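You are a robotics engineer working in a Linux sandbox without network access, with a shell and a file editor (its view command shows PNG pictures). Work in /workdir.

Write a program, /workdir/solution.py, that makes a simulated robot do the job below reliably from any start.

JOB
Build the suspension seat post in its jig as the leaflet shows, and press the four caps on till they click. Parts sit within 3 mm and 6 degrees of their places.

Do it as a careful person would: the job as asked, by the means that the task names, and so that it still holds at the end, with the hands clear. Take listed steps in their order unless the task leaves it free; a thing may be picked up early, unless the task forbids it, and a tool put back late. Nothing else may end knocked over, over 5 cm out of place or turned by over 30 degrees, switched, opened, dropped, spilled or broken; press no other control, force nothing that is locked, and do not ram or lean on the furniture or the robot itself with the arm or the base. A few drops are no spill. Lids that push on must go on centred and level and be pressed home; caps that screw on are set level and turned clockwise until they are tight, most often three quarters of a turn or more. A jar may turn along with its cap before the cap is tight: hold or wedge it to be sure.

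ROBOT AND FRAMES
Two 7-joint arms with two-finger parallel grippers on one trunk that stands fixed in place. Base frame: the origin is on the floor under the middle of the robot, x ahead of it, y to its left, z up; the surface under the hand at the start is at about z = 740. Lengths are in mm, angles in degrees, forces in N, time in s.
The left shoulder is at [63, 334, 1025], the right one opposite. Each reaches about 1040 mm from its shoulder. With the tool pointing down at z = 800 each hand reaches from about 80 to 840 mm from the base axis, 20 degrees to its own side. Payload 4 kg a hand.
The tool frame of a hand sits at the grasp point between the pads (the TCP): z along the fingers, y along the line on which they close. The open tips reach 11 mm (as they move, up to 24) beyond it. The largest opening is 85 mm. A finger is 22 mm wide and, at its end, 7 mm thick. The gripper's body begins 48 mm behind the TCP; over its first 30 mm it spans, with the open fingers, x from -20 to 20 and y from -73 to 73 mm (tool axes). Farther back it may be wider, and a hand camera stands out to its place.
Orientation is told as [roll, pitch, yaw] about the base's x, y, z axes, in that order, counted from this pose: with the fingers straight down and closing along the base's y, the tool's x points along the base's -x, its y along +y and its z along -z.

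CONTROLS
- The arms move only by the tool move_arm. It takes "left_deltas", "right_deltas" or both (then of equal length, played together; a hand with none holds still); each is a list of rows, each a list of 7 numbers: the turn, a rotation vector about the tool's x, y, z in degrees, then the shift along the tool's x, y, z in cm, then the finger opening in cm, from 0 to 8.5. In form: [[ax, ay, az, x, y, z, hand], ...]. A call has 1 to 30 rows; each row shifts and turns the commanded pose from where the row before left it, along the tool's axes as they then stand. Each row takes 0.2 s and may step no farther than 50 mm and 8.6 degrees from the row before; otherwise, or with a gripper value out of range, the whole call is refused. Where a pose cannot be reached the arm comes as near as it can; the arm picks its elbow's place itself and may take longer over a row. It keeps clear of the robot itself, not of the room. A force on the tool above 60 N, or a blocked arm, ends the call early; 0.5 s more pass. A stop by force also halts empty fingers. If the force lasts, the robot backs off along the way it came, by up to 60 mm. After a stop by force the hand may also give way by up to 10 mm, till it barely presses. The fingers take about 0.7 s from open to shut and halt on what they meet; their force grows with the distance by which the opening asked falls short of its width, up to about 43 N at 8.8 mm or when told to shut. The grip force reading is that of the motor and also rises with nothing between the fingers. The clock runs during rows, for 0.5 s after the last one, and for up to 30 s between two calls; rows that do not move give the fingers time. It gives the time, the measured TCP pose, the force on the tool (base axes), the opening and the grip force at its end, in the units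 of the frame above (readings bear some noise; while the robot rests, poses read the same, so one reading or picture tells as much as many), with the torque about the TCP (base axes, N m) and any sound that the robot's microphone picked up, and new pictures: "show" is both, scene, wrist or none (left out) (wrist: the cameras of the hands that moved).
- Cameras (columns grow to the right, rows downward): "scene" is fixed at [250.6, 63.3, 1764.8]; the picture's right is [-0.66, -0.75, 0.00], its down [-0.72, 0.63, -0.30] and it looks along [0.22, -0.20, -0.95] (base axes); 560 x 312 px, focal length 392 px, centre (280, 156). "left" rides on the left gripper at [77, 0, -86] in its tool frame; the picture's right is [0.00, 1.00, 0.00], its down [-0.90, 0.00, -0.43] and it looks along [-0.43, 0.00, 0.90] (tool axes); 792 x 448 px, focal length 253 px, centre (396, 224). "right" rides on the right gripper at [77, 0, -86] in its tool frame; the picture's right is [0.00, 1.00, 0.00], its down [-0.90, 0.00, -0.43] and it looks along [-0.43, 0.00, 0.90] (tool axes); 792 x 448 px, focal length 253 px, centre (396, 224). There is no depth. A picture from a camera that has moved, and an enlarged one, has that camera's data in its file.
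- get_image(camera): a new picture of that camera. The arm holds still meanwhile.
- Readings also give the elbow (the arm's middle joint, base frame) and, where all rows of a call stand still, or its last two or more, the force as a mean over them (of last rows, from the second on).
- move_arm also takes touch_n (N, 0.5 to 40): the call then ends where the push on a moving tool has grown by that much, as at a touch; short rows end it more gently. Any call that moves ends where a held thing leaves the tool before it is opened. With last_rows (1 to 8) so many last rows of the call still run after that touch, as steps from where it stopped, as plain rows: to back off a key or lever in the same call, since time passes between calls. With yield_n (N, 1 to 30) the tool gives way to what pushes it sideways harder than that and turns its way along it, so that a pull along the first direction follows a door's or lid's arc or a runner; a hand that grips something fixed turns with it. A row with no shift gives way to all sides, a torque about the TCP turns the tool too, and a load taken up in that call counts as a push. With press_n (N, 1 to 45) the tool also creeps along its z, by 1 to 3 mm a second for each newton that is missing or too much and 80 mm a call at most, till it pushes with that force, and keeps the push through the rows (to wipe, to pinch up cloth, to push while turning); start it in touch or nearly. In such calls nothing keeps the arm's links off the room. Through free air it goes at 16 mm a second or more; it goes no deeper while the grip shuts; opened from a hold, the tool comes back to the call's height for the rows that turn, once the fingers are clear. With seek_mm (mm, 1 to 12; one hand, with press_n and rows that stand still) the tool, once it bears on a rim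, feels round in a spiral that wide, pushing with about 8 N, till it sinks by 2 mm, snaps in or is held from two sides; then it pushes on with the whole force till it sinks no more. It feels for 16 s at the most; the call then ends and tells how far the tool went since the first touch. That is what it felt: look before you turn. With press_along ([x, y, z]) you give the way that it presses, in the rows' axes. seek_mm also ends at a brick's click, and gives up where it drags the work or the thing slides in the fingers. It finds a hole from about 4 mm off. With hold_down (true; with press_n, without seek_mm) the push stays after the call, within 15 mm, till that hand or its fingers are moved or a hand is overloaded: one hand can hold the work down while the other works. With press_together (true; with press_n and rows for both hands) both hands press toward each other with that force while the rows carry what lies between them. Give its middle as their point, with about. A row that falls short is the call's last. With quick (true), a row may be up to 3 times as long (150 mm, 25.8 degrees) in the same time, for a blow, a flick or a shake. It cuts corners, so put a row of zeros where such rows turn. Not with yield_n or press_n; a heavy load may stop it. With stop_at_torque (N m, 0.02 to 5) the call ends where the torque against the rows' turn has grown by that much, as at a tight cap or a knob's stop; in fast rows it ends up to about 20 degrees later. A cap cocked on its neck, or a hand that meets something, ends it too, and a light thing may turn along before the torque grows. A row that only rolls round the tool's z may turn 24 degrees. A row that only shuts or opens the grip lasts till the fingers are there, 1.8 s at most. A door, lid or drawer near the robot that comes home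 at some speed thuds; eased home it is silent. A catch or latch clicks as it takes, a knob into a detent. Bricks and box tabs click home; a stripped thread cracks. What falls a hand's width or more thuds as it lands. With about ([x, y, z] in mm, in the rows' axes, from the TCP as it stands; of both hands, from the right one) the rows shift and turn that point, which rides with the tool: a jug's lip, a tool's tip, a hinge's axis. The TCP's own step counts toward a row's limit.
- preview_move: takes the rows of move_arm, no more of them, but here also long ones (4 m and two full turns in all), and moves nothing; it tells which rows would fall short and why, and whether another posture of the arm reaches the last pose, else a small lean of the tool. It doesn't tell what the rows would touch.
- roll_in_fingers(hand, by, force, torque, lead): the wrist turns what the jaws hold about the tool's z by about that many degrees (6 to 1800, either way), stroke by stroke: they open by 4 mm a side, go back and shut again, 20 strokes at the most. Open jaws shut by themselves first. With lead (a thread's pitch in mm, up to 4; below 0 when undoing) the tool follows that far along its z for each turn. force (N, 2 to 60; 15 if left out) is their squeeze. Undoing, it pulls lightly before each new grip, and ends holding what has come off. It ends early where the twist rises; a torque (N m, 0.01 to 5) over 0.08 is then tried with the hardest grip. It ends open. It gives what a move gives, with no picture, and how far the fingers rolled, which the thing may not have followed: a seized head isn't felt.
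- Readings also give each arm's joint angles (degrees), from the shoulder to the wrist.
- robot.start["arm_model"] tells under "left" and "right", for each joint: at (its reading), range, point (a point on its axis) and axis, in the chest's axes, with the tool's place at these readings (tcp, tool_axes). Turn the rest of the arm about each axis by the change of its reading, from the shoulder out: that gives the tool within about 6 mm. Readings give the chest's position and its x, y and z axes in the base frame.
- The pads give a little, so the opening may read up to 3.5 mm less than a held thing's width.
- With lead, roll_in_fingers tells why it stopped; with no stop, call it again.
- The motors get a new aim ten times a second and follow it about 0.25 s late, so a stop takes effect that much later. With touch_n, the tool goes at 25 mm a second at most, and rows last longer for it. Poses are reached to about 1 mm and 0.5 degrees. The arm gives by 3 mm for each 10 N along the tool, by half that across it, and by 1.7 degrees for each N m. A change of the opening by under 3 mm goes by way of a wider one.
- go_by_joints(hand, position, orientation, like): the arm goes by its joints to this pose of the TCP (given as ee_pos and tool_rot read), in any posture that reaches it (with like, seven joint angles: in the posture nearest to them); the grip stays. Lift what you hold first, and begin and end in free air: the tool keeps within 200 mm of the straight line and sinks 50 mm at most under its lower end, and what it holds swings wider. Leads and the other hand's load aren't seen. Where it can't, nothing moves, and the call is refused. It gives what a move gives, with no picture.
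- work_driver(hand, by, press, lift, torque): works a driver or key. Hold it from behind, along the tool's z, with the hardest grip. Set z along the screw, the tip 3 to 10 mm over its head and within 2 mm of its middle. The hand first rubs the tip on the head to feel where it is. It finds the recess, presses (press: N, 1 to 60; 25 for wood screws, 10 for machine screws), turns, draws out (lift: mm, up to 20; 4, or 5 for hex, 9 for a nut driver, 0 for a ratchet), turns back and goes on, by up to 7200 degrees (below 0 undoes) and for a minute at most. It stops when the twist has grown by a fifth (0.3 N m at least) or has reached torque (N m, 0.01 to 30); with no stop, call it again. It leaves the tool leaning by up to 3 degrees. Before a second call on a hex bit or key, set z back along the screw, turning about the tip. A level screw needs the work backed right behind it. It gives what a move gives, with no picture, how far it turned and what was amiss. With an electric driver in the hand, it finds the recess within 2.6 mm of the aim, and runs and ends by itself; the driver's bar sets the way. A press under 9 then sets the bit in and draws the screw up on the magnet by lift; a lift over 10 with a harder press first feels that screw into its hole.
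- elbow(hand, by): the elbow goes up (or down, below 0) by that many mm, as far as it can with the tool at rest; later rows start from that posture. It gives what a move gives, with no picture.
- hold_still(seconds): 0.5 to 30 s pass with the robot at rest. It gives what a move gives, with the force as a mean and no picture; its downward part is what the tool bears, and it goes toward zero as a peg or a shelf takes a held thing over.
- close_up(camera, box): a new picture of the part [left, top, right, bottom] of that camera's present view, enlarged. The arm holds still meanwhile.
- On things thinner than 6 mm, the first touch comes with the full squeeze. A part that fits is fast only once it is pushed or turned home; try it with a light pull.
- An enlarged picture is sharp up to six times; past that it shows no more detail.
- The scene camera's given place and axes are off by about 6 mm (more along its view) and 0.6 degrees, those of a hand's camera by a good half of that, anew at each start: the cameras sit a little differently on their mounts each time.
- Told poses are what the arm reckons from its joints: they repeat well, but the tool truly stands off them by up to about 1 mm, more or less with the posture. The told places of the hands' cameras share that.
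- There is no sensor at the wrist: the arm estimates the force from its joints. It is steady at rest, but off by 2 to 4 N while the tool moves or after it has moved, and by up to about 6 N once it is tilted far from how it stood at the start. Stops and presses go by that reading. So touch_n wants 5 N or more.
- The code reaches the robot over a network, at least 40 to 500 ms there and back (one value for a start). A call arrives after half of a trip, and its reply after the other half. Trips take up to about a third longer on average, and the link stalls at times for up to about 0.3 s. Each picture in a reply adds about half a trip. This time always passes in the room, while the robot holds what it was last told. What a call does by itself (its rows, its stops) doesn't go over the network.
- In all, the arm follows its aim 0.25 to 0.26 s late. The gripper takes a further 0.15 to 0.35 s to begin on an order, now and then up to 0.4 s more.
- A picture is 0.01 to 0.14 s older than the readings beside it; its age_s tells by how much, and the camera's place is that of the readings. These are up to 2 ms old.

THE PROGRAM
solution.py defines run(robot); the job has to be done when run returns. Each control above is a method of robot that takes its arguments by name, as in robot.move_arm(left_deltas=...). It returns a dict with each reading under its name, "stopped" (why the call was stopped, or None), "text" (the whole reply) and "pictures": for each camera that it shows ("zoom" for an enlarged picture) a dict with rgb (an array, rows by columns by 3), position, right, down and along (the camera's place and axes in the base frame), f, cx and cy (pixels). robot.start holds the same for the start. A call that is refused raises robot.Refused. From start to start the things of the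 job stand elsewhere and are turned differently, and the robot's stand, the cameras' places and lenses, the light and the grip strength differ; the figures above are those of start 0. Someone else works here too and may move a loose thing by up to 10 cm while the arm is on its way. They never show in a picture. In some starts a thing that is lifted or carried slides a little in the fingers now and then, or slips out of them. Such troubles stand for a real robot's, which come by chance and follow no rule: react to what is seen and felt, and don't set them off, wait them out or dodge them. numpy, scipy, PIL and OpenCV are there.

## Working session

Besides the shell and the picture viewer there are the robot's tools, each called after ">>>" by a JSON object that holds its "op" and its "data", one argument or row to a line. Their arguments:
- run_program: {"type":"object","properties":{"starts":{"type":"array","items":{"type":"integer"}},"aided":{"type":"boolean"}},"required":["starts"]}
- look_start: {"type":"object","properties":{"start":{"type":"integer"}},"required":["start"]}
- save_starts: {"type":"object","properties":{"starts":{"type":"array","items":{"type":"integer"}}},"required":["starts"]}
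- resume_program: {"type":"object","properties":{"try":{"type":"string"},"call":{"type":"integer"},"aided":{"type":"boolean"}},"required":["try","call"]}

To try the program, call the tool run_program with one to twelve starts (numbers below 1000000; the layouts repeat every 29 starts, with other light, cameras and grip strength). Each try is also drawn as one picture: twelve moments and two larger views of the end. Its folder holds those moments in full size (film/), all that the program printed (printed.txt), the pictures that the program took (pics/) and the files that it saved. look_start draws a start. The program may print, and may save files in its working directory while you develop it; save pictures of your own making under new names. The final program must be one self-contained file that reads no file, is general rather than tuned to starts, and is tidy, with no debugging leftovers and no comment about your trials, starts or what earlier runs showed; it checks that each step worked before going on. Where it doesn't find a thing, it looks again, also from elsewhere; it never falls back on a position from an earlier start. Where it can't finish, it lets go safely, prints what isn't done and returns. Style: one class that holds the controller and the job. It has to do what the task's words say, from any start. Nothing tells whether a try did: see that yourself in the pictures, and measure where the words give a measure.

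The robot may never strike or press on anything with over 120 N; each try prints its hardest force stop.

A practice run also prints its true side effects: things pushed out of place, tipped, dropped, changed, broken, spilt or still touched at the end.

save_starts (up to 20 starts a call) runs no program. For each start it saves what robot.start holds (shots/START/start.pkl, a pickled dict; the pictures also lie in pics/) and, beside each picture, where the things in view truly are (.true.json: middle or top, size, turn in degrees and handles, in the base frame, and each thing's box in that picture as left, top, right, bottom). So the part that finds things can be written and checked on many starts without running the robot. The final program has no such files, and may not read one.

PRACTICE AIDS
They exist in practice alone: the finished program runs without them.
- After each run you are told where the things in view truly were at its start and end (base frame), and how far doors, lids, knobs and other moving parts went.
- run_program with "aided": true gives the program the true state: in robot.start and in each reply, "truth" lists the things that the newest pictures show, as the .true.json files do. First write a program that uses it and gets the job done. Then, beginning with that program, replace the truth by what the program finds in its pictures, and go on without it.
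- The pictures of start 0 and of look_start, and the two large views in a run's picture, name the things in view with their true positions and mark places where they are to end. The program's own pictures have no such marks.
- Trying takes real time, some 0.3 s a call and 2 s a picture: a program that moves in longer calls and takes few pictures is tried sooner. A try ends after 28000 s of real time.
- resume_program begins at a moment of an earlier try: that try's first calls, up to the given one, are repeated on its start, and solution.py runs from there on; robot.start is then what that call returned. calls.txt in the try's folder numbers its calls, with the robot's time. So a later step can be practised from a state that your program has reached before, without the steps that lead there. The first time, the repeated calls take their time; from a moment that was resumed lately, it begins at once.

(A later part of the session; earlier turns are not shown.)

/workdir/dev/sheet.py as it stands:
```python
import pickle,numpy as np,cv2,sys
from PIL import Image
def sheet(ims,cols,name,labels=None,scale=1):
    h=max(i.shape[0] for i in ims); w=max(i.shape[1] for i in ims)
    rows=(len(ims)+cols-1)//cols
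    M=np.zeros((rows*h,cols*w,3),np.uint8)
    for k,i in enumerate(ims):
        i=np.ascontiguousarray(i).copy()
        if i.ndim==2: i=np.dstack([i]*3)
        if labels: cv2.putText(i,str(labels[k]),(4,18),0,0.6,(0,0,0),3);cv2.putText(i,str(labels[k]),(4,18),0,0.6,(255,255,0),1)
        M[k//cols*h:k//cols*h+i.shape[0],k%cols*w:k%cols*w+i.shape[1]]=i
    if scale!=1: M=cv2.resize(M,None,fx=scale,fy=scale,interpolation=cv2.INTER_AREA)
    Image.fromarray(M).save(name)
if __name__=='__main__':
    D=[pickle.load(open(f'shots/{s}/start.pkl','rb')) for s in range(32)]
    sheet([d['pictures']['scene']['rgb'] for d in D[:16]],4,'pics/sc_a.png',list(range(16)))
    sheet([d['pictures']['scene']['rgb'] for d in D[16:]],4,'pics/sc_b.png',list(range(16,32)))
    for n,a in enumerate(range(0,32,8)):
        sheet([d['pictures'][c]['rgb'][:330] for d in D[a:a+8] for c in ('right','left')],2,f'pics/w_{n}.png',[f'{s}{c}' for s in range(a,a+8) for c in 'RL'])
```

```bash
cd /workdir && cut -c1-260 runs/012_start1/log.txt; cat dev/lib.py
```

```text
     mv 15.2 {} [460.9, 476.9, 1065.5] F [0.2, -0.1, -1.4] w 85.3  ["left joints allow a turn about the tool's z of: [120.0, -340.0]"]
     mv 16.4 {} [460.0, 476.7, 1065.5] F [0.9, -1.0, 0.2] w 85.3  ["left joints allow a turn about the tool's z of: [120.0, -300.0]"]
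     mv 19.8 {} [459.8, 315.5, 1066.8] F [0.4, 0.6, -0.8] w 85.3  ["left joints allow a turn about the tool's z of: [100.0, -270.0]"]
     mv 20.9 {} [460.2, 316.6, 1065.4] F [0.4, 0.0, -1.2] w 85.3  ["left joints allow a turn about the tool's z of: [100.0, -270.0]"]
     mv 24.4 {} [459.5, 156.5, 1065.2] F [0.6, 0.6, 0.0] w 85.3  ["left joints allow a turn about the tool's z of: [160.0, -250.0]"]
     mv 25.6 {} [459.6, 156.6, 1066.9] F [0.3, -0.9, -0.7] w 85.3  ["left joints allow a turn about the tool's z of: [160.0, -250.0]"]
     mv 30.4 {} [378.3, 65.6, 879.8] F [0.5, -0.7, 0.3] w 85.3  ["left joints allow a turn about the tool's z of: [160.0, -320.0]"]
     mv 31.5 {} [379.5, 66.6, 880.5] F [0.1, -1.8, -0.6] w 85.3  ["left joints allow a turn about the tool's z of: [160.0, -320.0]"]
     mv 35.9 {} [346.7, 98.6, 940.3] F [2.0, -0.8, -1.4] w 85.3  ["left joints allow a turn about the tool's z of: [250.0, -250.0]"]
     mv 37.1 {} [347.2, 98.6, 940.0] F [0.7, -0.3, -1.3] w 85.3  ["left joints allow a turn about the tool's z of: [250.0, -250.0]"]
     mv 40.0 {} [422.3, 37.1, 849.1] F [0.2, 0.1, 0.0] w 85.3  ["left joints allow a turn about the tool's z of: [230.0, -230.0]"]
     mv 41.2 {} [421.5, 36.1, 850.0] F [0.4, -0.5, -0.8] w 85.3  ["left joints allow a turn about the tool's z of: [230.0, -230.0]"]
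     mv 45.7 {} [384.1, 73.5, 880.8] F [2.2, -1.2, -1.2] w 85.3  ["left joints allow a turn about the tool's z of: [320.0, -160.0]"]
     mv 46.9 {} [384.6, 73.6, 879.6] F [0.3, -0.1, 0.0] w 85.3  ["left joints allow a turn about the tool's z of: [320.0, -160.0]"]
cal left 46.9 [380.   78.1 766. ] [-0. -0. -0.]
     mv 53.5 {} [280.3, 589.4, 1019.7] F [1.4, 0.3, -0.6] w 85.3  ["left joints allow a turn about the tool's z of: [110.0, -240.0]"]
     mv 54.6 {} [279.9, 590.5, 1019.8] F [1.8, 0.1, -1.5] w 85.3  ["left joints allow a turn about the tool's z of: [110.0, -240.0]"]
     mv 58.4 {} [460.2, -286.5, 1065.4] F [-0.9, 1.2, 0.0] w 85.3  ["right joints allow a turn about the tool's z of: [260.0, -150.0]"]
     mv 59.6 {} [460.0, -287.0, 1066.7] F [-0.6, -0.7, 1.1] w 85.3  ["right joints allow a turn about the tool's z of: [260.0, -150.0]"]
     mv 62.9 {} [459.1, -125.5, 1065.5] F [-1.6, 0.3, -0.6] w 85.3  ["right joints allow a turn about the tool's z of: [250.0, -160.0]"]
     mv 64.1 {} [459.7, -127.2, 1065.4] F [-0.7, 0.9, -0.8] w 85.3  ["right joints allow a turn about the tool's z of: [250.0, -160.0]"]
     mv 67.5 {} [461.6, 33.4, 1067.2] F [0.5, -0.1, 1.0] w 85.3  ["right joints allow a turn about the tool's z of: [230.0, -160.0]"]
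     mv 68.7 {} [459.8, 34.1, 1066.3] F [-0.7, 0.5, -0.2] w 85.3  ["right joints allow a turn about the tool's z of: [230.0, -160.0]"]
     mv 72.9 {} [378.6, 84.1, 880.3] F [-0.8, 1.0, 0.6] w 85.3  ["right joints allow a turn about the tool's z of: [300.0, -140.0]"]
     mv 74.1 {} [379.2, 82.2, 879.9] F [-1.3, 0.8, 1.9] w 85.3  ["right joints allow a turn about the tool's z of: [300.0, -140.0]"]
     mv 78.5 {} [354.9, 43.9, 940.0] F [-1.6, 0.5, -0.3] w 85.3  ["right joints allow a turn about the tool's z of: [230.0, -230.0]"]
     mv 79.7 {} [354.9, 44.3, 939.7] F [-1.9, 0.6, 0.2] w 85.3  ["right joints allow a turn about the tool's z of: [230.0, -230.0]"]
     mv 83.2 {} [414.5, 122.2, 851.0] F [-3.2, 0.4, 0.0] w 85.3  ["right joints allow a turn about the tool's z of: [210.0, -210.0]"]
     mv 84.4 {} [413.5, 121.8, 849.8] F [-2.0, 1.0, -0.2] w 85.3  ["right joints allow a turn about the tool's z of: [210.0, -210.0]"]
     mv 89.6 {} [386.1, 77.9, 878.9] F [-1.3, 0.7, 0.3] w 85.3  ["right joints allow a turn about the tool's z of: [140.0, -300.0]"]
     mv 90.8 {} [386.3, 78.2, 880.3] F [-1.4, 0.7, 0.9] w 85.3  ["right joints allow a turn about the tool's z of: [140.0, -300.0]"]
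cal right 90.8 [379.9  78.5 766. ] [ 0.1 -0.  -0. ]
stock 90.8 pic 16 cap97[320 508 746]/0 cap97[406 450 758]/0 cap92[586 405 758]/0 cradle93[530  18 774]/0 damper72[541 498 752]/0 pin66[ 363 -211  777]/0 cap77[293 115 758]/0 link84[ 435 -124  764]/0 link83[ 480 -124  764]/0 pin62[ 348 -132  777]/0 link81[ 569 
  plan pin [ 362.9 -211.2  752. ] [-6.7 -0.   0. ] -> left cost 19 rest False pick [53. -0.  0.] put [75.  0. -0.]
     mv 128.6 {} [317.7, -571.8, 1008.5] F [0.6, 0.8, -0.5] w 85.3  ["right joints allow a turn about the tool's z of: [230.0, -120.0]"]
     mv 130.2 {} [279.5, -589.8, 1020.8] F [0.3, 0.1, -0.2] w 85.3  ["right joints allow a turn about the tool's z of: [240.0, -110.0]"]
     mv 131.4 {} [280.8, -589.7, 1019.7] F [-0.5, 2.0, -0.3] w 85.3  ["right joints allow a turn about the tool's z of: [240.0, -110.0]"]
     mv 138.4 {} [533.2, 65.0, 927.6] F [1.1, 1.3, -0.7] w 85.3  ["left joints allow a turn about the tool's z of: [150.0, -280.0]"]
     mv 141.6 {} [364.2, -209.9, 895.4] F [1.1, 0.1, -0.9] w 85.3  ["left joints allow a turn about the tool's z of: [130.0, -260.0]"]
     mv 142.7 {} [364.3, -209.9, 896.9] F [-0.3, -0.1, -0.7] w 85.3  ["left joints allow a turn about the tool's z of: [130.0, -260.0]"]
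  inspect pin pic 16 0.69 [ 363.3 -210.9  752.1] [-96.8  -0.    0. ] ERR [ 0.3  0.1 -0. ] tilt 0/0
  plan pin [ 363.3 -210.9  752.1] [ 0. -0.  0.] -> left cost 4 rest False pick [60. -0.  0.] put [75.  0. -0.]
     mv 146.4 {} [362.8, -211.5, 843.0] F [1.9, 0.1, 0.2] w 22.8  ["left joints allow a turn about the tool's z of: [140.0, -260.0]"]
     mv 147.6 {} [363.2, -209.5, 843.1] F [0.4, -0.3, -0.1] w 22.8  ["left joints allow a turn about the tool's z of: [140.0, -260.0]"]
     mv 150.3 {'touch_n': 8} [363.5, -211.3, 801.1] F [0.8, -0.8, 1.0] w 22.8  ["left joints allow a turn about the tool's z of: [140.0, -260.0]"]
     mv 152.0 {} [363.5, -211.3, 801.1] F [0.6, -0.8, 0.9] w 9.9  ["left joints allow a turn about the tool's z of: [140.0, -260.0]"]
  took 152.0 9.9 [-0.4  0.  49. ] [180.  -0. 180.]
     mv 156.3 {} [341.7, 108.5, 829.0] F [1.0, 0.0, 0.2] w 9.9  ["left joints allow a turn about the tool's z of: [180.0, -310.0]"]
     mv 157.5 {} [341.2, 110.1, 828.7] F [-0.2, 0.1, -1.9] w 9.9  ["left joints allow a turn about the tool's z of: [180.0, -310.0]"]
  held pin pic 17 0.52 shift [ 0.2 -0.2 -0.2] turn [-0.2 -0.2 -0. ] ERR [ 0.5  0.1 -0.2] tilt 0/0 prior ERR [ 0.4  0.4 -0.4] tilt 0/0
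     mv 159.8 {} [340.9, 110.2, 821.4] F [1.0, -0.8, 0.6] w 9.9  ["left joints allow a turn about the tool's z of: [180.0, -310.0]"]
     mv 162.4 {'touch_n': 7} [340.9, 110.1, 807.9] F [-0.2, -1.5, -0.2] w 9.9 stopped in row 7 (left hand): the force on the tool changed  ["left joints allow a turn about the tool's z of: [180.0, -310.0]"]
     mv 164.0 {} [341.0, 110.0, 807.9] F [0.6, -1.6, -0.6] w 18.4  ["left joints allow a turn about the tool's z of: [180.0, -310.0]"]
DONE step 0 pin 164.0  cpu 46
     mv 165.2 {} [340.9, 109.9, 850.4] F [1.6, -0.6, -1.2] w 18.4  ["left joints allow a turn about the tool's z of: [180.0, -310.0]"]
  seated True pic 18 0.78 ERR [ 0.2 -0.2 -0.1] tilt 0/0
  plan pin [ 347.6 -131.6  752. ] [30.1 -0.   0. ] -> left cost 1 rest False pick [75. -0.  0.] put [90.  0. -0.]
     mv 169.3 {} [347.8, -130.4, 894.8] F [1.1, 0.5, -1.1] w 18.4  ["left joints allow a turn about the tool's z of: [170.0, -260.0]"]
     mv 170.5 {} [347.6, -130.1, 895.9] F [1.0, 1.0, -0.3] w 18.4  ["left joints allow a turn about the tool's z of: [170.0, -260.0]"]
     mv 175.0 {} [347.1, -130.0, 897.1] F [0.1, 0.8, -0.3] w 18.4  ["left joints allow a turn about the tool's z of: [240.0, -190.0]"]
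     mv 176.1 {} [346.0, -130.9, 895.6] F [0.7, 1.2, 0.1] w 18.4  ["left joints allow a turn about the tool's z of: [240.0, -190.0]"]
  inspect pin pic 20 0.74 [ 347.9 -132.1  752.8] [-64.2  -0.    0. ] ERR [-0.1 -0.1  0.7] tilt 0/0
  plan pin [ 347.9 -132.1  752.8] [ 0. -0.  0.] -> left cost 1 rest False pick [150.  -0.   0.] put [180.   0.   0.]
     mv 179.6 {} [348.4, -132.2, 843.9] F [0.7, -1.2, -1.4] w 23.1  ["left joints allow a turn about the tool's z of: [240.0, -190.0]"]
     mv 180.8 {} [347.1, -131.6, 843.8] F [0.9, -0.3, -1.7] w 23.1  ["left joints allow a turn about the tool's z of: [240.0, -190.0]"]
     mv 183.6 {'touch_n': 8} [347.3, -131.9, 801.6] F [0.9, -0.3, -0.1] w 23.1  ["left joints allow a turn about the tool's z of: [240.0, -190.0]"]
     mv 185.2 {} [347.7, -132.3, 800.9] F [0.7, 0.7, -0.9] w 9.9  ["left joints allow a turn about the tool's z of: [240.0, -190.0]"]
  took 185.2 9.9 [-0.1  0.  48.1] [180.  -0. 180.]
     mv 188.6 {} [390.3, 109.7, 829.5] F [1.8, -0.5, -1.1] w 9.9  ["left joints allow a turn about the tool's z of: [270.0, -200.0]"]
     mv 189.8 {} [388.8, 109.9, 828.3] F [1.1, -0.7, -1.2] w 9.9  ["left joints allow a turn about the tool's z of: [270.0, -200.0]"]
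  held pin pic 21 0.51 shift [ 0.4 -0.2  0.1] turn [ 0.1 -0.5  0. ] ERR [0.1 0.  1. ] tilt 1/0 prior ERR [-0.3 -0.2  1.1] tilt 0/0
     mv 192.3 {} [388.7, 108.9, 820.2] F [0.1, 0.0, -0.7] w 9.9  ["left joints allow a turn about the tool's z of: [270.0, -200.0]"]
     mv 194.5 {'touch_n': 7} [388.7, 109.9, 808.0] F [1.0, -0.3, 1.2] w 9.9 stopped in row 6 (left hand): the force on the tool changed  ["left joints allow a turn about the tool's z of: [270.0, -200.0]"]
     mv 196.1 {} [388.4, 109.8, 808.0] F [1.1, -0.5, -0.9] w 18.7  ["left joints allow a turn about the tool's z of: [270.0, -200.0]"]
DONE step 1 pin 196.1  cpu 48
     mv 197.2 {} [387.8, 109.7, 850.1] F [-0.1, -0.7, -1.6] w 18.4  ["left joints allow a turn about the tool's z of: [270.0, -210.0]"]
  seated True pic 22 0.77 ERR [ 0.2 -0.2 -0.1] tilt 0/0
  plan pin [487.3  57.4 752. ] [127.2  -0.    0. ] -> left cost 1 rest False pick [142.  -0.   0.] put [165.   0.   0.]
     mv 200.4 {} [487.1, 57.9, 896.2] F [-0.5, -0.1, -1.7] w 18.7  ["left joints allow a turn about the tool's z of: [220.0, -230.0]"]
     mv 201.6 {} [485.2, 58.7, 895.7] F [1.7, -0.7, -0.5] w 18.7  ["left joints allow a turn about the tool's z of: [220.0, -230.0]"]
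  inspect pin pic 23 0.72 [486.9  57.1 752.1] [-24.5  -0.    0. ] ERR [-0.1  0.1 -0. ] tilt 0/0
  plan pin [486.9  57.1 752.1] [ 0. -0.  0.] -> left cost 0 rest False pick [135.  -0.   0.] put [120.   0.  -0.]
     mv 205.0 {} [487.2, 57.2, 843.0] F [1.2, -0.4, 0.2] w 22.8  ["left joints allow a turn about the tool's z of: [210.0, -230.0]"]
     mv 207.9 {'touch_n': 8} [487.6, 56.6, 801.5] F [1.9, -1.1, -0.8] w 22.8  ["left joints allow a turn about the tool's z of: [210.0, -230.0]"]
     mv 209.7 {} [487.4, 56.9, 801.0] F [1.7, -0.7, -0.2] w 9.9  ["left joints allow a turn about the tool's z of: [210.0, -230.0]"]
  took 209.7 9.9 [-0.7  0.  48.9] [180.  -0. 180.]
     mv 211.9 {} [370.6, 45.4, 828.9] F [2.0, -1.0, -0.2] w 9.9  ["left joints allow a turn about the tool's z of: [220.0, -250.0]"]
  held pin pic 24 0.49 shift [ 0.2 -0.2 -0.2] turn [-0.3 -0.2 -0. ] ERR [-0.6 -0.1  0. ] tilt 1/1 prior ERR [-0.8 -0.  -0.1] tilt 0/1
     mv 214.1 {} [370.8, 46.4, 820.8] F [1.1, -0.5, -1.0] w 9.9  ["left joints allow a turn about the tool's z of: [220.0, -250.0]"]
     mv 216.7 {'touch_n': 7} [371.0, 45.4, 808.1] F [0.1, -0.2, 0.3] w 9.9 stopped in row 7 (left hand): the force on the tool changed  ["left joints allow a turn about the tool's z of: [220.0, -250.0]"]
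     mv 218.3 {} [371.0, 45.4, 808.0] F [0.0, -0.6, -0.1] w 18.7  ["left joints allow a turn about the tool's z of: [220.0, -250.0]"]
DONE step 2 pin 218.3  cpu 49
     mv 219.4 {} [370.6, 45.4, 850.1] F [0.8, -0.8, -2.1] w 18.4  ["left joints allow a turn about the tool's z of: [220.0, -250.0]"]
  seated True pic 25 0.79 ERR [-0.3  0.4 -0.1] tilt 0/0
  plan pin [ 298.2 -126.9  761. ] [12.6 -0.   0. ] -> left cost 0 rest False pick [103.  -0.   0.] put [120.   0.  -0.]
     mv 223.2 {} [298.2, -125.7, 905.0] F [0.8, 0.3, -1.1] w 18.4  ["left joints allow a turn about the tool's z of: [200.0, -220.0]"]
     mv 224.3 {} [298.2, -125.0, 905.5] F [1.4, -0.6, -0.1] w 18.4  ["left joints allow a turn about the tool's z of: [200.0, -220.0]"]
     mv 228.7 {} [296.2, -126.5, 905.7] F [2.9, -0.1, -0.2] w 18.7  ["left joints allow a turn about the tool's z of: [270.0, -150.0]"]
  inspect pin pic 27 0.73 [ 294.6 -128.7  752.5] [-19.9  -0.    0. ] ERR [-0.4  0.3  0.4] tilt 0/0
  plan pin [ 294.6 -128.7  752.5] [ 0. -0.  0.] -> left cost 0 rest False pick [165.  -0.   0.] put [-165.    0.    0.]
     mv 232.4 {} [295.2, -128.3, 843.1] F [1.1, 0.2, -1.2] w 22.4  ["left joints allow a turn about the tool's z of: [270.0, -160.0]"]
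     mv 233.6 {} [294.3, -128.9, 843.6] F [3.0, -0.4, -0.6] w 22.4  ["left joints allow a turn about the tool's z of: [270.0, -160.0]"]
     mv 236.4 {'touch_n': 8} [294.6, -129.2, 801.1] F [1.5, -0.5, 0.6] w 22.4  ["left joints allow a turn about the tool's z of: [270.0, -160.0]"]
     mv 238.1 {} [294.5, -128.9, 800.8] F [1.2, -1.1, 0.0] w 9.9  ["left joints allow a turn about the tool's z of: [270.0, -160.0]"]
  took 238.1 9.9 [-0.2  0.  48.3] [180.  -0. 180.]
     mv 241.3 {} [418.3, 46.5, 828.9] F [-0.1, -0.5, -0.6] w 9.9  ["left joints allow a turn about the tool's z of: [280.0, -180.0]"]
     mv 242.5 {} [419.4, 47.0, 828.7] F [-0.1, 0.7, -0.5] w 9.9  ["left joints allow a turn about the tool's z of: [280.0, -180.0]"]
  held pin pic 28 0.57 shift [-1.2 -0.3  2.3] turn [ 0.1  0.7 -0. ] ERR [-1.  -0.2 -2.1] tilt 1/0 prior ERR [ 0.2 -0.1  0.3] tilt 0/0
     mv 244.8 {} [420.0, 46.5, 822.2] F [-0.4, 0.1, -0.6] w 9.9  ["left joints allow a turn about the tool's z of: [280.0, -180.0]"]
     mv 247.3 {'touch_n': 7} [419.5, 46.3, 808.0] F [-0.3, -0.2, 1.7] w 9.9 stopped in row 6 (left hand): the force on the tool changed  ["left joints allow a turn about the tool's z of: [280.0, -180.0]"]
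     mv 249.3 {} [420.4, 46.8, 807.7] F [0.4, -1.1, -0.5] w 18.4  ["left joints allow a turn about the tool's z of: [280.0, -180.0]"]
DONE step 3 pin 249.3  cpu 51
     mv 250.8 {} [419.9, 46.2, 850.7] F [1.6, 0.1, -0.1] w 18.4  ["left joints allow a turn about the tool's z of: [280.0, -180.0]"]
     mv 251.9 {} [421.1, 47.2, 849.2] F [0.2, -0.6, -1.2] w 18.4  ["left joints allow a turn about the tool's z of: [280.0, -180.0]"]
  seated True pic 29 0.74 ERR [-0.3  0.4 -0.1] tilt 0/0
  plan link [ 434.7 -124.4  761.3] [ 0.   0.  -0.1] -> left cost 23 rest False pick [90.  0.  0.] put [115.   0.  -0.]
     mv 256.9 {} [434.2, -129.2, 867.6] F [1.6, 1.0, -0.3] w 18.7  ["left joints allow a turn about the tool's z of: [170.0, -240.0]"]
     mv 258.1 {} [435.2, -128.2, 868.0] F [1.0, 0.3, -0.9] w 18.7  ["left joints allow a turn about the tool's z of: [170.0, -240.0]"]
  inspect link pic 30 0.72 [ 434.9 -125.1  761.4] [-0.3  0.   0.1] ERR [-0.1 -0.1  0.4] tilt 0/0
  plan link [ 434.9 -125.1  761.4] [-0.3  0.   0.1] -> left cost 20 rest False pick [90. -0.  0.] put [115.   0.  -0.]
     mv 261.2 {} [434.9, -132.5, 828.1] F [0.5, -0.2, -0.7] w 32.3  ["left joints allow a turn about the tool's z of: [170.0, -240.0]"]
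< truncated lines 122-354 >
...ight joints allow a turn about the tool's z of: [310.0, -130.0]"]
  !! reach 676.5 the arm does not reach its aim
  !! is_seated 676.5 the arm does not reach its aim
     mv 680.9 {} [460.6, -285.8, 1065.5] F [-0.5, 0.1, 0.8] w 26.9  ["right joints allow a turn about the tool's z of: [270.0, -100.0]"]
     mv 684.3 {} [461.5, -125.5, 1066.1] F [-1.8, -0.6, -0.4] w 26.9  ["right joints allow a turn about the tool's z of: [250.0, -160.0]"]
     mv 685.5 {} [459.9, -126.2, 1066.6] F [-1.8, 2.1, -0.7] w 26.9  ["right joints allow a turn about the tool's z of: [250.0, -160.0]"]
     mv 688.9 {} [459.7, 34.7, 1065.1] F [-1.6, 1.4, 0.9] w 26.9  ["right joints allow a turn about the tool's z of: [240.0, -150.0]"]
     mv 690.0 {} [460.0, 34.3, 1067.1] F [-1.5, 0.5, 0.1] w 26.9  ["right joints allow a turn about the tool's z of: [240.0, -150.0]"]
stock 690.0 pic 68 cap44[ 524 -142  770]/95
  plan cap [ 524.  -148.2  770.5] [-90.   84.1 180. ] -> right cost 139 rest True pick [-90. -42.   0.] put [-60.  54.   0.]
     mv 700.1 {} [523.3, -137.9, 872.8] F [-1.1, 0.5, 0.7] w 26.9  ["right joints allow a turn about the tool's z of: [290.0, -160.0]"]
     mv 701.2 {} [523.4, -137.7, 873.2] F [-1.6, 0.8, 1.1] w 26.9  ["right joints allow a turn about the tool's z of: [290.0, -160.0]"]
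     mv 705.5 {} [528.6, -140.3, 874.9] F [-2.3, -0.5, -0.8] w 26.9  ["right joints allow a turn about the tool's z of: [220.0, -220.0]"]
     mv 706.6 {} [526.9, -141.5, 873.9] F [-1.4, 0.5, 0.2] w 26.9  ["right joints allow a turn about the tool's z of: [220.0, -220.0]"]
  !! inspect 706.6 the cap is not where it was seen
     mv 711.1 {} [524.5, -137.5, 956.7] F [0.0, 1.2, -0.1] w 26.9  ["right joints allow a turn about the tool's z of: [290.0, -150.0]"]
     mv 712.3 {} [523.0, -136.8, 955.2] F [-2.0, 0.5, -0.5] w 26.9  ["right joints allow a turn about the tool's z of: [290.0, -150.0]"]
     mv 717.2 {} [529.3, -141.9, 957.0] F [-0.6, -1.0, -1.1] w 26.9  ["right joints allow a turn about the tool's z of: [200.0, -240.0]"]
     mv 718.4 {} [528.1, -141.9, 955.4] F [0.1, -1.9, 0.2] w 26.9  ["right joints allow a turn about the tool's z of: [200.0, -240.0]"]
stock 718.4 pic 72 cap53[567  -7 768]/89
  plan cap [560.5  -6.6 767.8] [-5.5 90.   0. ] -> right cost 239 rest True pick [-166.  -31.  -36.] put [150.  54.   0.]
     mv 725.3 {} [571.6, -5.0, 872.2] F [-1.2, 1.6, 2.0] w 26.9  ["right joints allow a turn about the tool's z of: [180.0, -220.0]"]
     mv 726.5 {} [570.9, -7.5, 872.6] F [-0.5, 0.8, 0.6] w 26.9  ["right joints allow a turn about the tool's z of: [180.0, -220.0]"]
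     mv 730.8 {} [567.4, -3.0, 871.1] F [-1.0, -0.6, -0.4] w 26.9  ["right joints allow a turn about the tool's z of: [250.0, -150.0]"]
     mv 731.9 {} [567.3, -2.6, 871.9] F [-1.9, -0.3, 0.3] w 26.9  ["right joints allow a turn about the tool's z of: [250.0, -150.0]"]
  !! inspect 731.9 the cap is not where it was seen
     mv 735.1 {} [564.4, -2.6, 955.9] F [-1.7, 1.2, 0.1] w 26.9  ["right joints allow a turn about the tool's z of: [260.0, -130.0]"]
     mv 736.2 {} [566.5, -3.1, 955.3] F [-0.4, -0.6, 0.3] w 26.9  ["right joints allow a turn about the tool's z of: [260.0, -130.0]"]
     mv 741.0 {} [570.6, -5.0, 956.8] F [-1.7, -0.4, 0.7] w 26.9  ["right joints allow a turn about the tool's z of: [170.0, -220.0]"]
     mv 742.2 {} [571.8, -7.1, 955.9] F [-0.1, -0.3, 1.2] w 26.9  ["right joints allow a turn about the tool's z of: [170.0, -220.0]"]
stock 742.2 pic 76 cap51[398 154 777]/134
  plan cap [393.2 153.6 781.2] [-179.4   45.6  180. ] -> right cost 197 rest True pick [-171.   -9.   11.] put [150.  36.   0.]
     mv 752.4 {} [401.8, 155.8, 880.5] F [-1.6, -0.1, -0.7] w 26.9  ["right joints allow a turn about the tool's z of: [160.0, -250.0]"]
     mv 753.5 {} [402.4, 154.3, 882.1] F [-1.4, 0.0, 1.3] w 26.9  ["right joints allow a turn about the tool's z of: [160.0, -250.0]"]
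     mv 757.7 {} [398.6, 157.1, 880.0] F [-1.0, -1.6, 1.2] w 26.9  ["right joints allow a turn about the tool's z of: [230.0, -180.0]"]
     mv 758.8 {} [398.4, 157.6, 881.0] F [-1.4, 0.7, -0.3] w 26.9  ["right joints allow a turn about the tool's z of: [230.0, -180.0]"]
  !! inspect 758.8 the cap is not where it was seen
     mv 762.7 {} [396.0, 157.2, 955.7] F [-1.0, 0.5, -0.9] w 26.9  ["right joints allow a turn about the tool's z of: [260.0, -130.0]"]
     mv 764.0 {} [393.8, 158.7, 956.4] F [-0.8, -1.5, 1.0] w 26.9  ["right joints allow a turn about the tool's z of: [260.0, -130.0]"]
     mv 768.8 {} [401.1, 155.8, 956.4] F [0.0, -0.4, 0.6] w 26.9  ["right joints allow a turn about the tool's z of: [170.0, -220.0]"]
     mv 769.9 {} [402.5, 156.1, 956.2] F [0.3, -2.1, 0.2] w 26.9  ["right joints allow a turn about the tool's z of: [170.0, -220.0]"]
stock 769.9 pic 80 cap56[384 163 804]/73
  plan cap [389.7 162.6 802.4] [179.9  73.3   0. ] -> right cost 141 rest True pick [ -0. -19.   0.] put [-60.  54.   0.]
     mv 779.8 {} [379.6, 163.2, 907.6] F [-1.9, -0.6, 1.0] w 26.9  ["right joints allow a turn about the tool's z of: [320.0, -80.0]"]
     mv 781.0 {} [378.8, 162.8, 908.7] F [-3.0, 0.2, 0.8] w 26.9  ["right joints allow a turn about the tool's z of: [320.0, -80.0]"]
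     mv 785.3 {} [383.1, 166.5, 908.3] F [-2.0, -0.4, -0.7] w 26.9  ["right joints allow a turn about the tool's z of: [250.0, -150.0]"]
     mv 786.5 {} [382.5, 166.1, 908.3] F [-1.2, 0.9, -1.7] w 26.9  ["right joints allow a turn about the tool's z of: [250.0, -150.0]"]
  !! inspect 786.5 the cap is not where it was seen
     mv 789.4 {} [380.9, 166.1, 956.2] F [-0.8, 1.1, -0.9] w 26.9  ["right joints allow a turn about the tool's z of: [260.0, -130.0]"]
     mv 790.6 {} [380.6, 166.2, 955.4] F [-0.9, 0.3, 0.6] w 26.9  ["right joints allow a turn about the tool's z of: [260.0, -130.0]"]
     mv 795.4 {} [387.1, 165.7, 955.5] F [-1.3, -1.6, 0.5] w 26.9  ["right joints allow a turn about the tool's z of: [170.0, -220.0]"]
     mv 796.6 {} [387.8, 165.4, 956.2] F [1.2, 0.1, -0.2] w 26.9  ["right joints allow a turn about the tool's z of: [170.0, -220.0]"]
stock 796.6 pic 84 cap57[382 262 805]/76
  plan cap [388.1 261.7 803.1] [179.5  76.4   0. ] -> right cost 143 rest True pick [ -0. -22.   0.] put [-60.  54.   0.]
     mv 806.3 {} [377.6, 262.0, 908.7] F [-0.9, 0.0, 0.9] w 26.9  ["right joints allow a turn about the tool's z of: [300.0, -70.0]"]
     mv 810.6 {} [380.8, 266.0, 908.3] F [-1.5, -0.8, 1.0] w 26.9  ["right joints allow a turn about the tool's z of: [230.0, -140.0]"]
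  !! inspect 810.6 the cap is not where it was seen
     mv 813.5 {} [373.3, 254.8, 955.1] F [-1.3, 1.1, 2.1] w 26.9  ["right joints allow a turn about the tool's z of: [250.0, -120.0]"]
     mv 814.7 {} [373.7, 254.7, 956.3] F [-3.0, 0.9, 1.1] w 26.9  ["right joints allow a turn about the tool's z of: [250.0, -120.0]"]
     mv 819.5 {} [378.0, 252.7, 956.4] F [-1.7, -0.8, 0.2] w 26.9  ["right joints allow a turn about the tool's z of: [160.0, -210.0]"]
     mv 820.6 {} [379.5, 253.4, 956.5] F [-2.1, -1.1, 0.9] w 26.9  ["right joints allow a turn about the tool's z of: [160.0, -210.0]"]
stock 820.6 pic 88 cap52[381 234 805]/78
  plan cap [387.2 234.2 804. ] [-178.5   79.     0. ] -> right cost 144 rest True pick [  2. -25.   0.] put [-60.  54.   0.]
     mv 830.1 {} [377.2, 232.4, 908.6] F [-1.1, 1.8, -1.2] w 26.9  ["right joints allow a turn about the tool's z of: [310.0, -70.0]"]
     mv 831.3 {} [376.7, 234.6, 908.9] F [-1.6, -0.3, 0.6] w 26.9  ["right joints allow a turn about the tool's z of: [310.0, -70.0]"]
     mv 835.5 {} [379.5, 238.3, 909.6] F [-1.3, -2.7, 0.8] w 26.9  ["right joints allow a turn about the tool's z of: [240.0, -140.0]"]
     mv 836.9 {} [379.6, 236.9, 908.6] F [-1.6, -0.9, 0.3] w 26.9  ["right joints allow a turn about the tool's z of: [240.0, -140.0]"]
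  !! inspect 836.9 the cap is not where it was seen
     mv 839.8 {} [377.4, 238.5, 955.9] F [-2.9, -0.2, -1.7] w 26.9  ["right joints allow a turn about the tool's z of: [250.0, -120.0]"]
     mv 840.9 {} [377.9, 237.4, 955.8] F [-2.7, 0.2, -0.3] w 26.9  ["right joints allow a turn about the tool's z of: [250.0, -120.0]"]
     mv 845.5 {} [385.3, 236.9, 956.2] F [-0.4, 2.0, -0.5] w 26.9  ["right joints allow a turn about the tool's z of: [160.0, -210.0]"]
     mv 846.7 {} [383.7, 236.9, 955.7] F [0.3, -0.1, 1.0] w 26.9  ["right joints allow a turn about the tool's z of: [160.0, -210.0]"]
stock 846.7 pic 92 cap52[382 222 805]/77
  plan cap [387.7 221.7 803.5] [-178.5   77.3    0. ] -> right cost 143 rest True pick [  1. -23.   0.] put [-60.  54.   0.]
     mv 857.4 {} [377.6, 221.5, 910.1] F [-1.5, 1.7, -1.2] w 26.9  ["right joints allow a turn about the tool's z of: [310.0, -80.0]"]
     mv 858.5 {} [377.7, 221.7, 908.9] F [-1.5, 1.6, -1.4] w 26.9  ["right joints allow a turn about the tool's z of: [310.0, -80.0]"]
     mv 862.8 {} [380.3, 225.5, 909.5] F [-0.3, 0.6, -1.1] w 26.9  ["right joints allow a turn about the tool's z of: [240.0, -150.0]"]
     mv 864.0 {} [379.5, 224.7, 908.0] F [-1.3, -0.7, -0.4] w 26.9  ["right joints allow a turn about the tool's z of: [240.0, -140.0]"]
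  !! inspect 864.0 the cap is not where it was seen
     mv 866.9 {} [379.2, 224.9, 955.2] F [-2.4, 1.4, -1.8] w 26.9  ["right joints allow a turn about the tool's z of: [250.0, -120.0]"]
     mv 868.0 {} [377.5, 225.8, 956.5] F [-2.8, -0.2, -0.7] w 26.9  ["right joints allow a turn about the tool's z of: [250.0, -120.0]"]
     mv 872.6 {} [385.9, 224.0, 956.9] F [-1.6, -0.9, 0.9] w 26.9  ["right joints allow a turn about the tool's z of: [160.0, -210.0]"]
     mv 873.8 {} [384.4, 224.7, 955.4] F [-1.1, 0.0, 1.1] w 26.9  ["right joints allow a turn about the tool's z of: [160.0, -210.0]"]
stock 873.8 pic 96 cap49[382 278 805]/77
  plan cap [387.7 277.6 803.6] [179.7  77.3   0. ] -> right cost 143 rest True pick [ -0. -23.   0.] put [-60.  54.   0.]
     mv 883.2 {} [375.1, 272.1, 910.1] F [-2.1, -1.7, 0.5] w 26.9  ["right joints allow a turn about the tool's z of: [300.0, -70.0]"]
     mv 884.4 {} [374.8, 271.9, 909.1] F [-1.7, -1.5, 1.0] w 26.9  ["right joints allow a turn about the tool's z of: [300.0, -70.0]"]
     mv 888.6 {} [373.8, 271.3, 908.5] F [-2.2, 0.7, 1.2] w 26.9  ["right joints allow a turn about the tool's z of: [230.0, -140.0]"]
     mv 889.8 {} [375.6, 272.2, 909.0] F [-3.5, -0.4, -0.3] w 26.9  ["right joints allow a turn about the tool's z of: [230.0, -140.0]"]
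  !! inspect 889.8 the cap is not where it was seen
     mv 892.8 {} [366.6, 258.0, 956.4] F [-1.0, 0.4, 0.6] w 26.9  ["right joints allow a turn about the tool's z of: [250.0, -120.0]"]
     mv 893.9 {} [366.6, 258.3, 956.1] F [-2.5, -0.1, -1.1] w 26.9  ["right joints allow a turn about the tool's z of: [250.0, -120.0]"]
     mv 898.5 {} [372.9, 256.4, 956.9] F [-1.0, -0.9, -0.4] w 26.9  ["right joints allow a turn about the tool's z of: [160.0, -210.0]"]
     mv 899.7 {} [372.2, 256.1, 955.2] F [-1.8, -0.1, -0.5] w 26.9  ["right joints allow a turn about the tool's z of: [160.0, -210.0]"]
stock 899.7 pic 100 cap61[599 382 758]/0
  plan cap [599.2 382.3 752. ] [-128.6   -0.     0. ] -> left cost 35 rest False pick [126.  -0.   0.] put [75.  0. -0.]
     mv 910.6 {} [486.6, -447.4, 998.1] F [-0.9, 0.4, -1.2] w 26.9  ["right joints allow a turn about the tool's z of: [270.0, -200.0]"]
     mv 914.3 {} [280.2, -590.2, 1018.8] F [-1.0, 0.0, 0.3] w 26.9  ["right joints allow a turn about the tool's z of: [240.0, -120.0]"]
     mv 915.5 {} [279.4, -590.7, 1019.8] F [-0.7, 0.4, 0.2] w 26.9  ["right joints allow a turn about the tool's z of: [240.0, -120.0]"]
     mv 920.7 {} [600.8, 380.1, 862.6] F [0.3, -0.4, -0.7] w 26.5  ["left joints allow a turn about the tool's z of: [160.0, -270.0]"]
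     mv 922.6 {} [602.2, 378.1, 863.0] F [1.0, -0.5, -0.2] w 26.5  ["left joints allow a turn about the tool's z of: [160.0, -270.0]"]
     mv 926.8 {} [602.5, 383.1, 861.8] F [-0.1, -1.1, -0.2] w 26.5  ["left joints allow a turn about the tool's z of: [230.0, -200.0]"]
     mv 928.0 {} [603.4, 383.9, 862.7] F [1.2, -1.2, -0.8] w 26.5  ["left joints allow a turn about the tool's z of: [220.0, -200.0]"]
  inspect cap pic 101 0.81 [609.8 384.  752.8] [-84.4   0.  180. ] ERR [-0.2 -0.  -0. ] tilt 180/180
  plan cap [609.8 384.  752.8] [-84.4   0.  180. ] -> None
  plan cap [609.8 384.  752.8] [-84.4   0.  180. ] -> None
     mv 933.2 {} [614.5, 385.4, 850.4] F [0.4, -0.2, 0.2] w 26.5  ["left joints allow a turn about the tool's z of: [220.0, -200.0]"]
     mv 934.4 {} [613.1, 384.9, 850.3] F [0.9, -0.3, -0.8] w 26.5  ["left joints allow a turn about the tool's z of: [220.0, -200.0]"]
     mv 938.8 {} [611.8, 380.7, 850.6] F [0.2, -0.4, -0.8] w 26.5  ["left joints allow a turn about the tool's z of: [150.0, -270.0]"]
  inspect cap pic 103 0.87 [610.  383.9 754. ] [-100.5    0.   180. ] ERR [-0.  -0.1  1.2] tilt 180/180
  plan cap [610.  383.9 754. ] [-100.5    0.   180. ] -> None
     mv 946.1 {} [278.6, 589.4, 1018.6] F [1.9, -0.1, -0.6] w 26.5  ["left joints allow a turn about the tool's z of: [110.0, -240.0]"]
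     mv 947.5 {} [280.2, 590.0, 1020.4] F [1.6, -1.1, -0.1] w 26.5  ["left joints allow a turn about the tool's z of: [110.0, -240.0]"]
import pickle,glob,sys,time,numpy as np
np.set_printoptions(precision=2,suppress=True,linewidth=200)
src=''.join(open(f).read() for f in sorted(glob.glob('/workdir/src/[a-z]_*.py')))
if open("/workdir/dev/sol.py").read()!=src: open("/workdir/dev/sol.py","w").write(src)
from sol import *
from sheet import sheet
ALL=[9,20,29,33,37,40,41,43,45,51,52,53,54,57]
KIND={'pivot pin':'pin','pin cap':'cap','rubber damper':'damper','red link':'link','seat post':'post','saddle cradle':'cradle'}
def load(s):
    D=pickle.load(open(f'/workdir/data/{s}.pkl','rb')); D['cal']=pickle.load(open(f'/workdir/data/cal{s}.pkl','rb')); return D
def view(D,k,depth=None):
    p=D['pics'][k]; cam=p['tool']@D['cal'][p['hand']][0]
    v=make_view(p,cam,depth or cam[2,3]-760,[put(p['tool'],block(*b)) for b in finger_boxes(p['width'])]); v.hand=p['hand']; v.tool=p['tool']; return v
def draw(v,kind,T,im=None,col=(255,0,255)):
    im=v.rgb.copy() if im is None else im
    for u in project(v,seen_edges(kind,T,v)[:,:3])[0]:
        if abs(u).max()<5000: cv2.circle(im,tuple(map(int,np.round(u*8))),5,col,-1,cv2.LINE_AA,3)
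    return im
def truth_list(D):
    out=[]
    for t in D['things']:
        if t['name'] in KIND:
            k=KIND[t['name']]; c=np.array(t['centre'],float)
            if k=='post': c=put(pose(c,t['yaw']+90),[0,-115.5,0])
            if k=='cradle': c=put(pose(c,t['yaw']+90),[0,-6.5,0])
            if not any(o[0]==k and norm(o[1]-c)<6 for o in out): out.append((k,c,t['tilt']))
    return out
def fit_leaflet(v,J):
    best=max((slide(v,'leaflet',J@pose((310,70,-25),y),110) for y in range(-24,25,3)),key=lambda r:r[0])
    return refine([v],'leaflet',best[1],(15,15,.3,.1,.1,4),(12,6,3,2))
```

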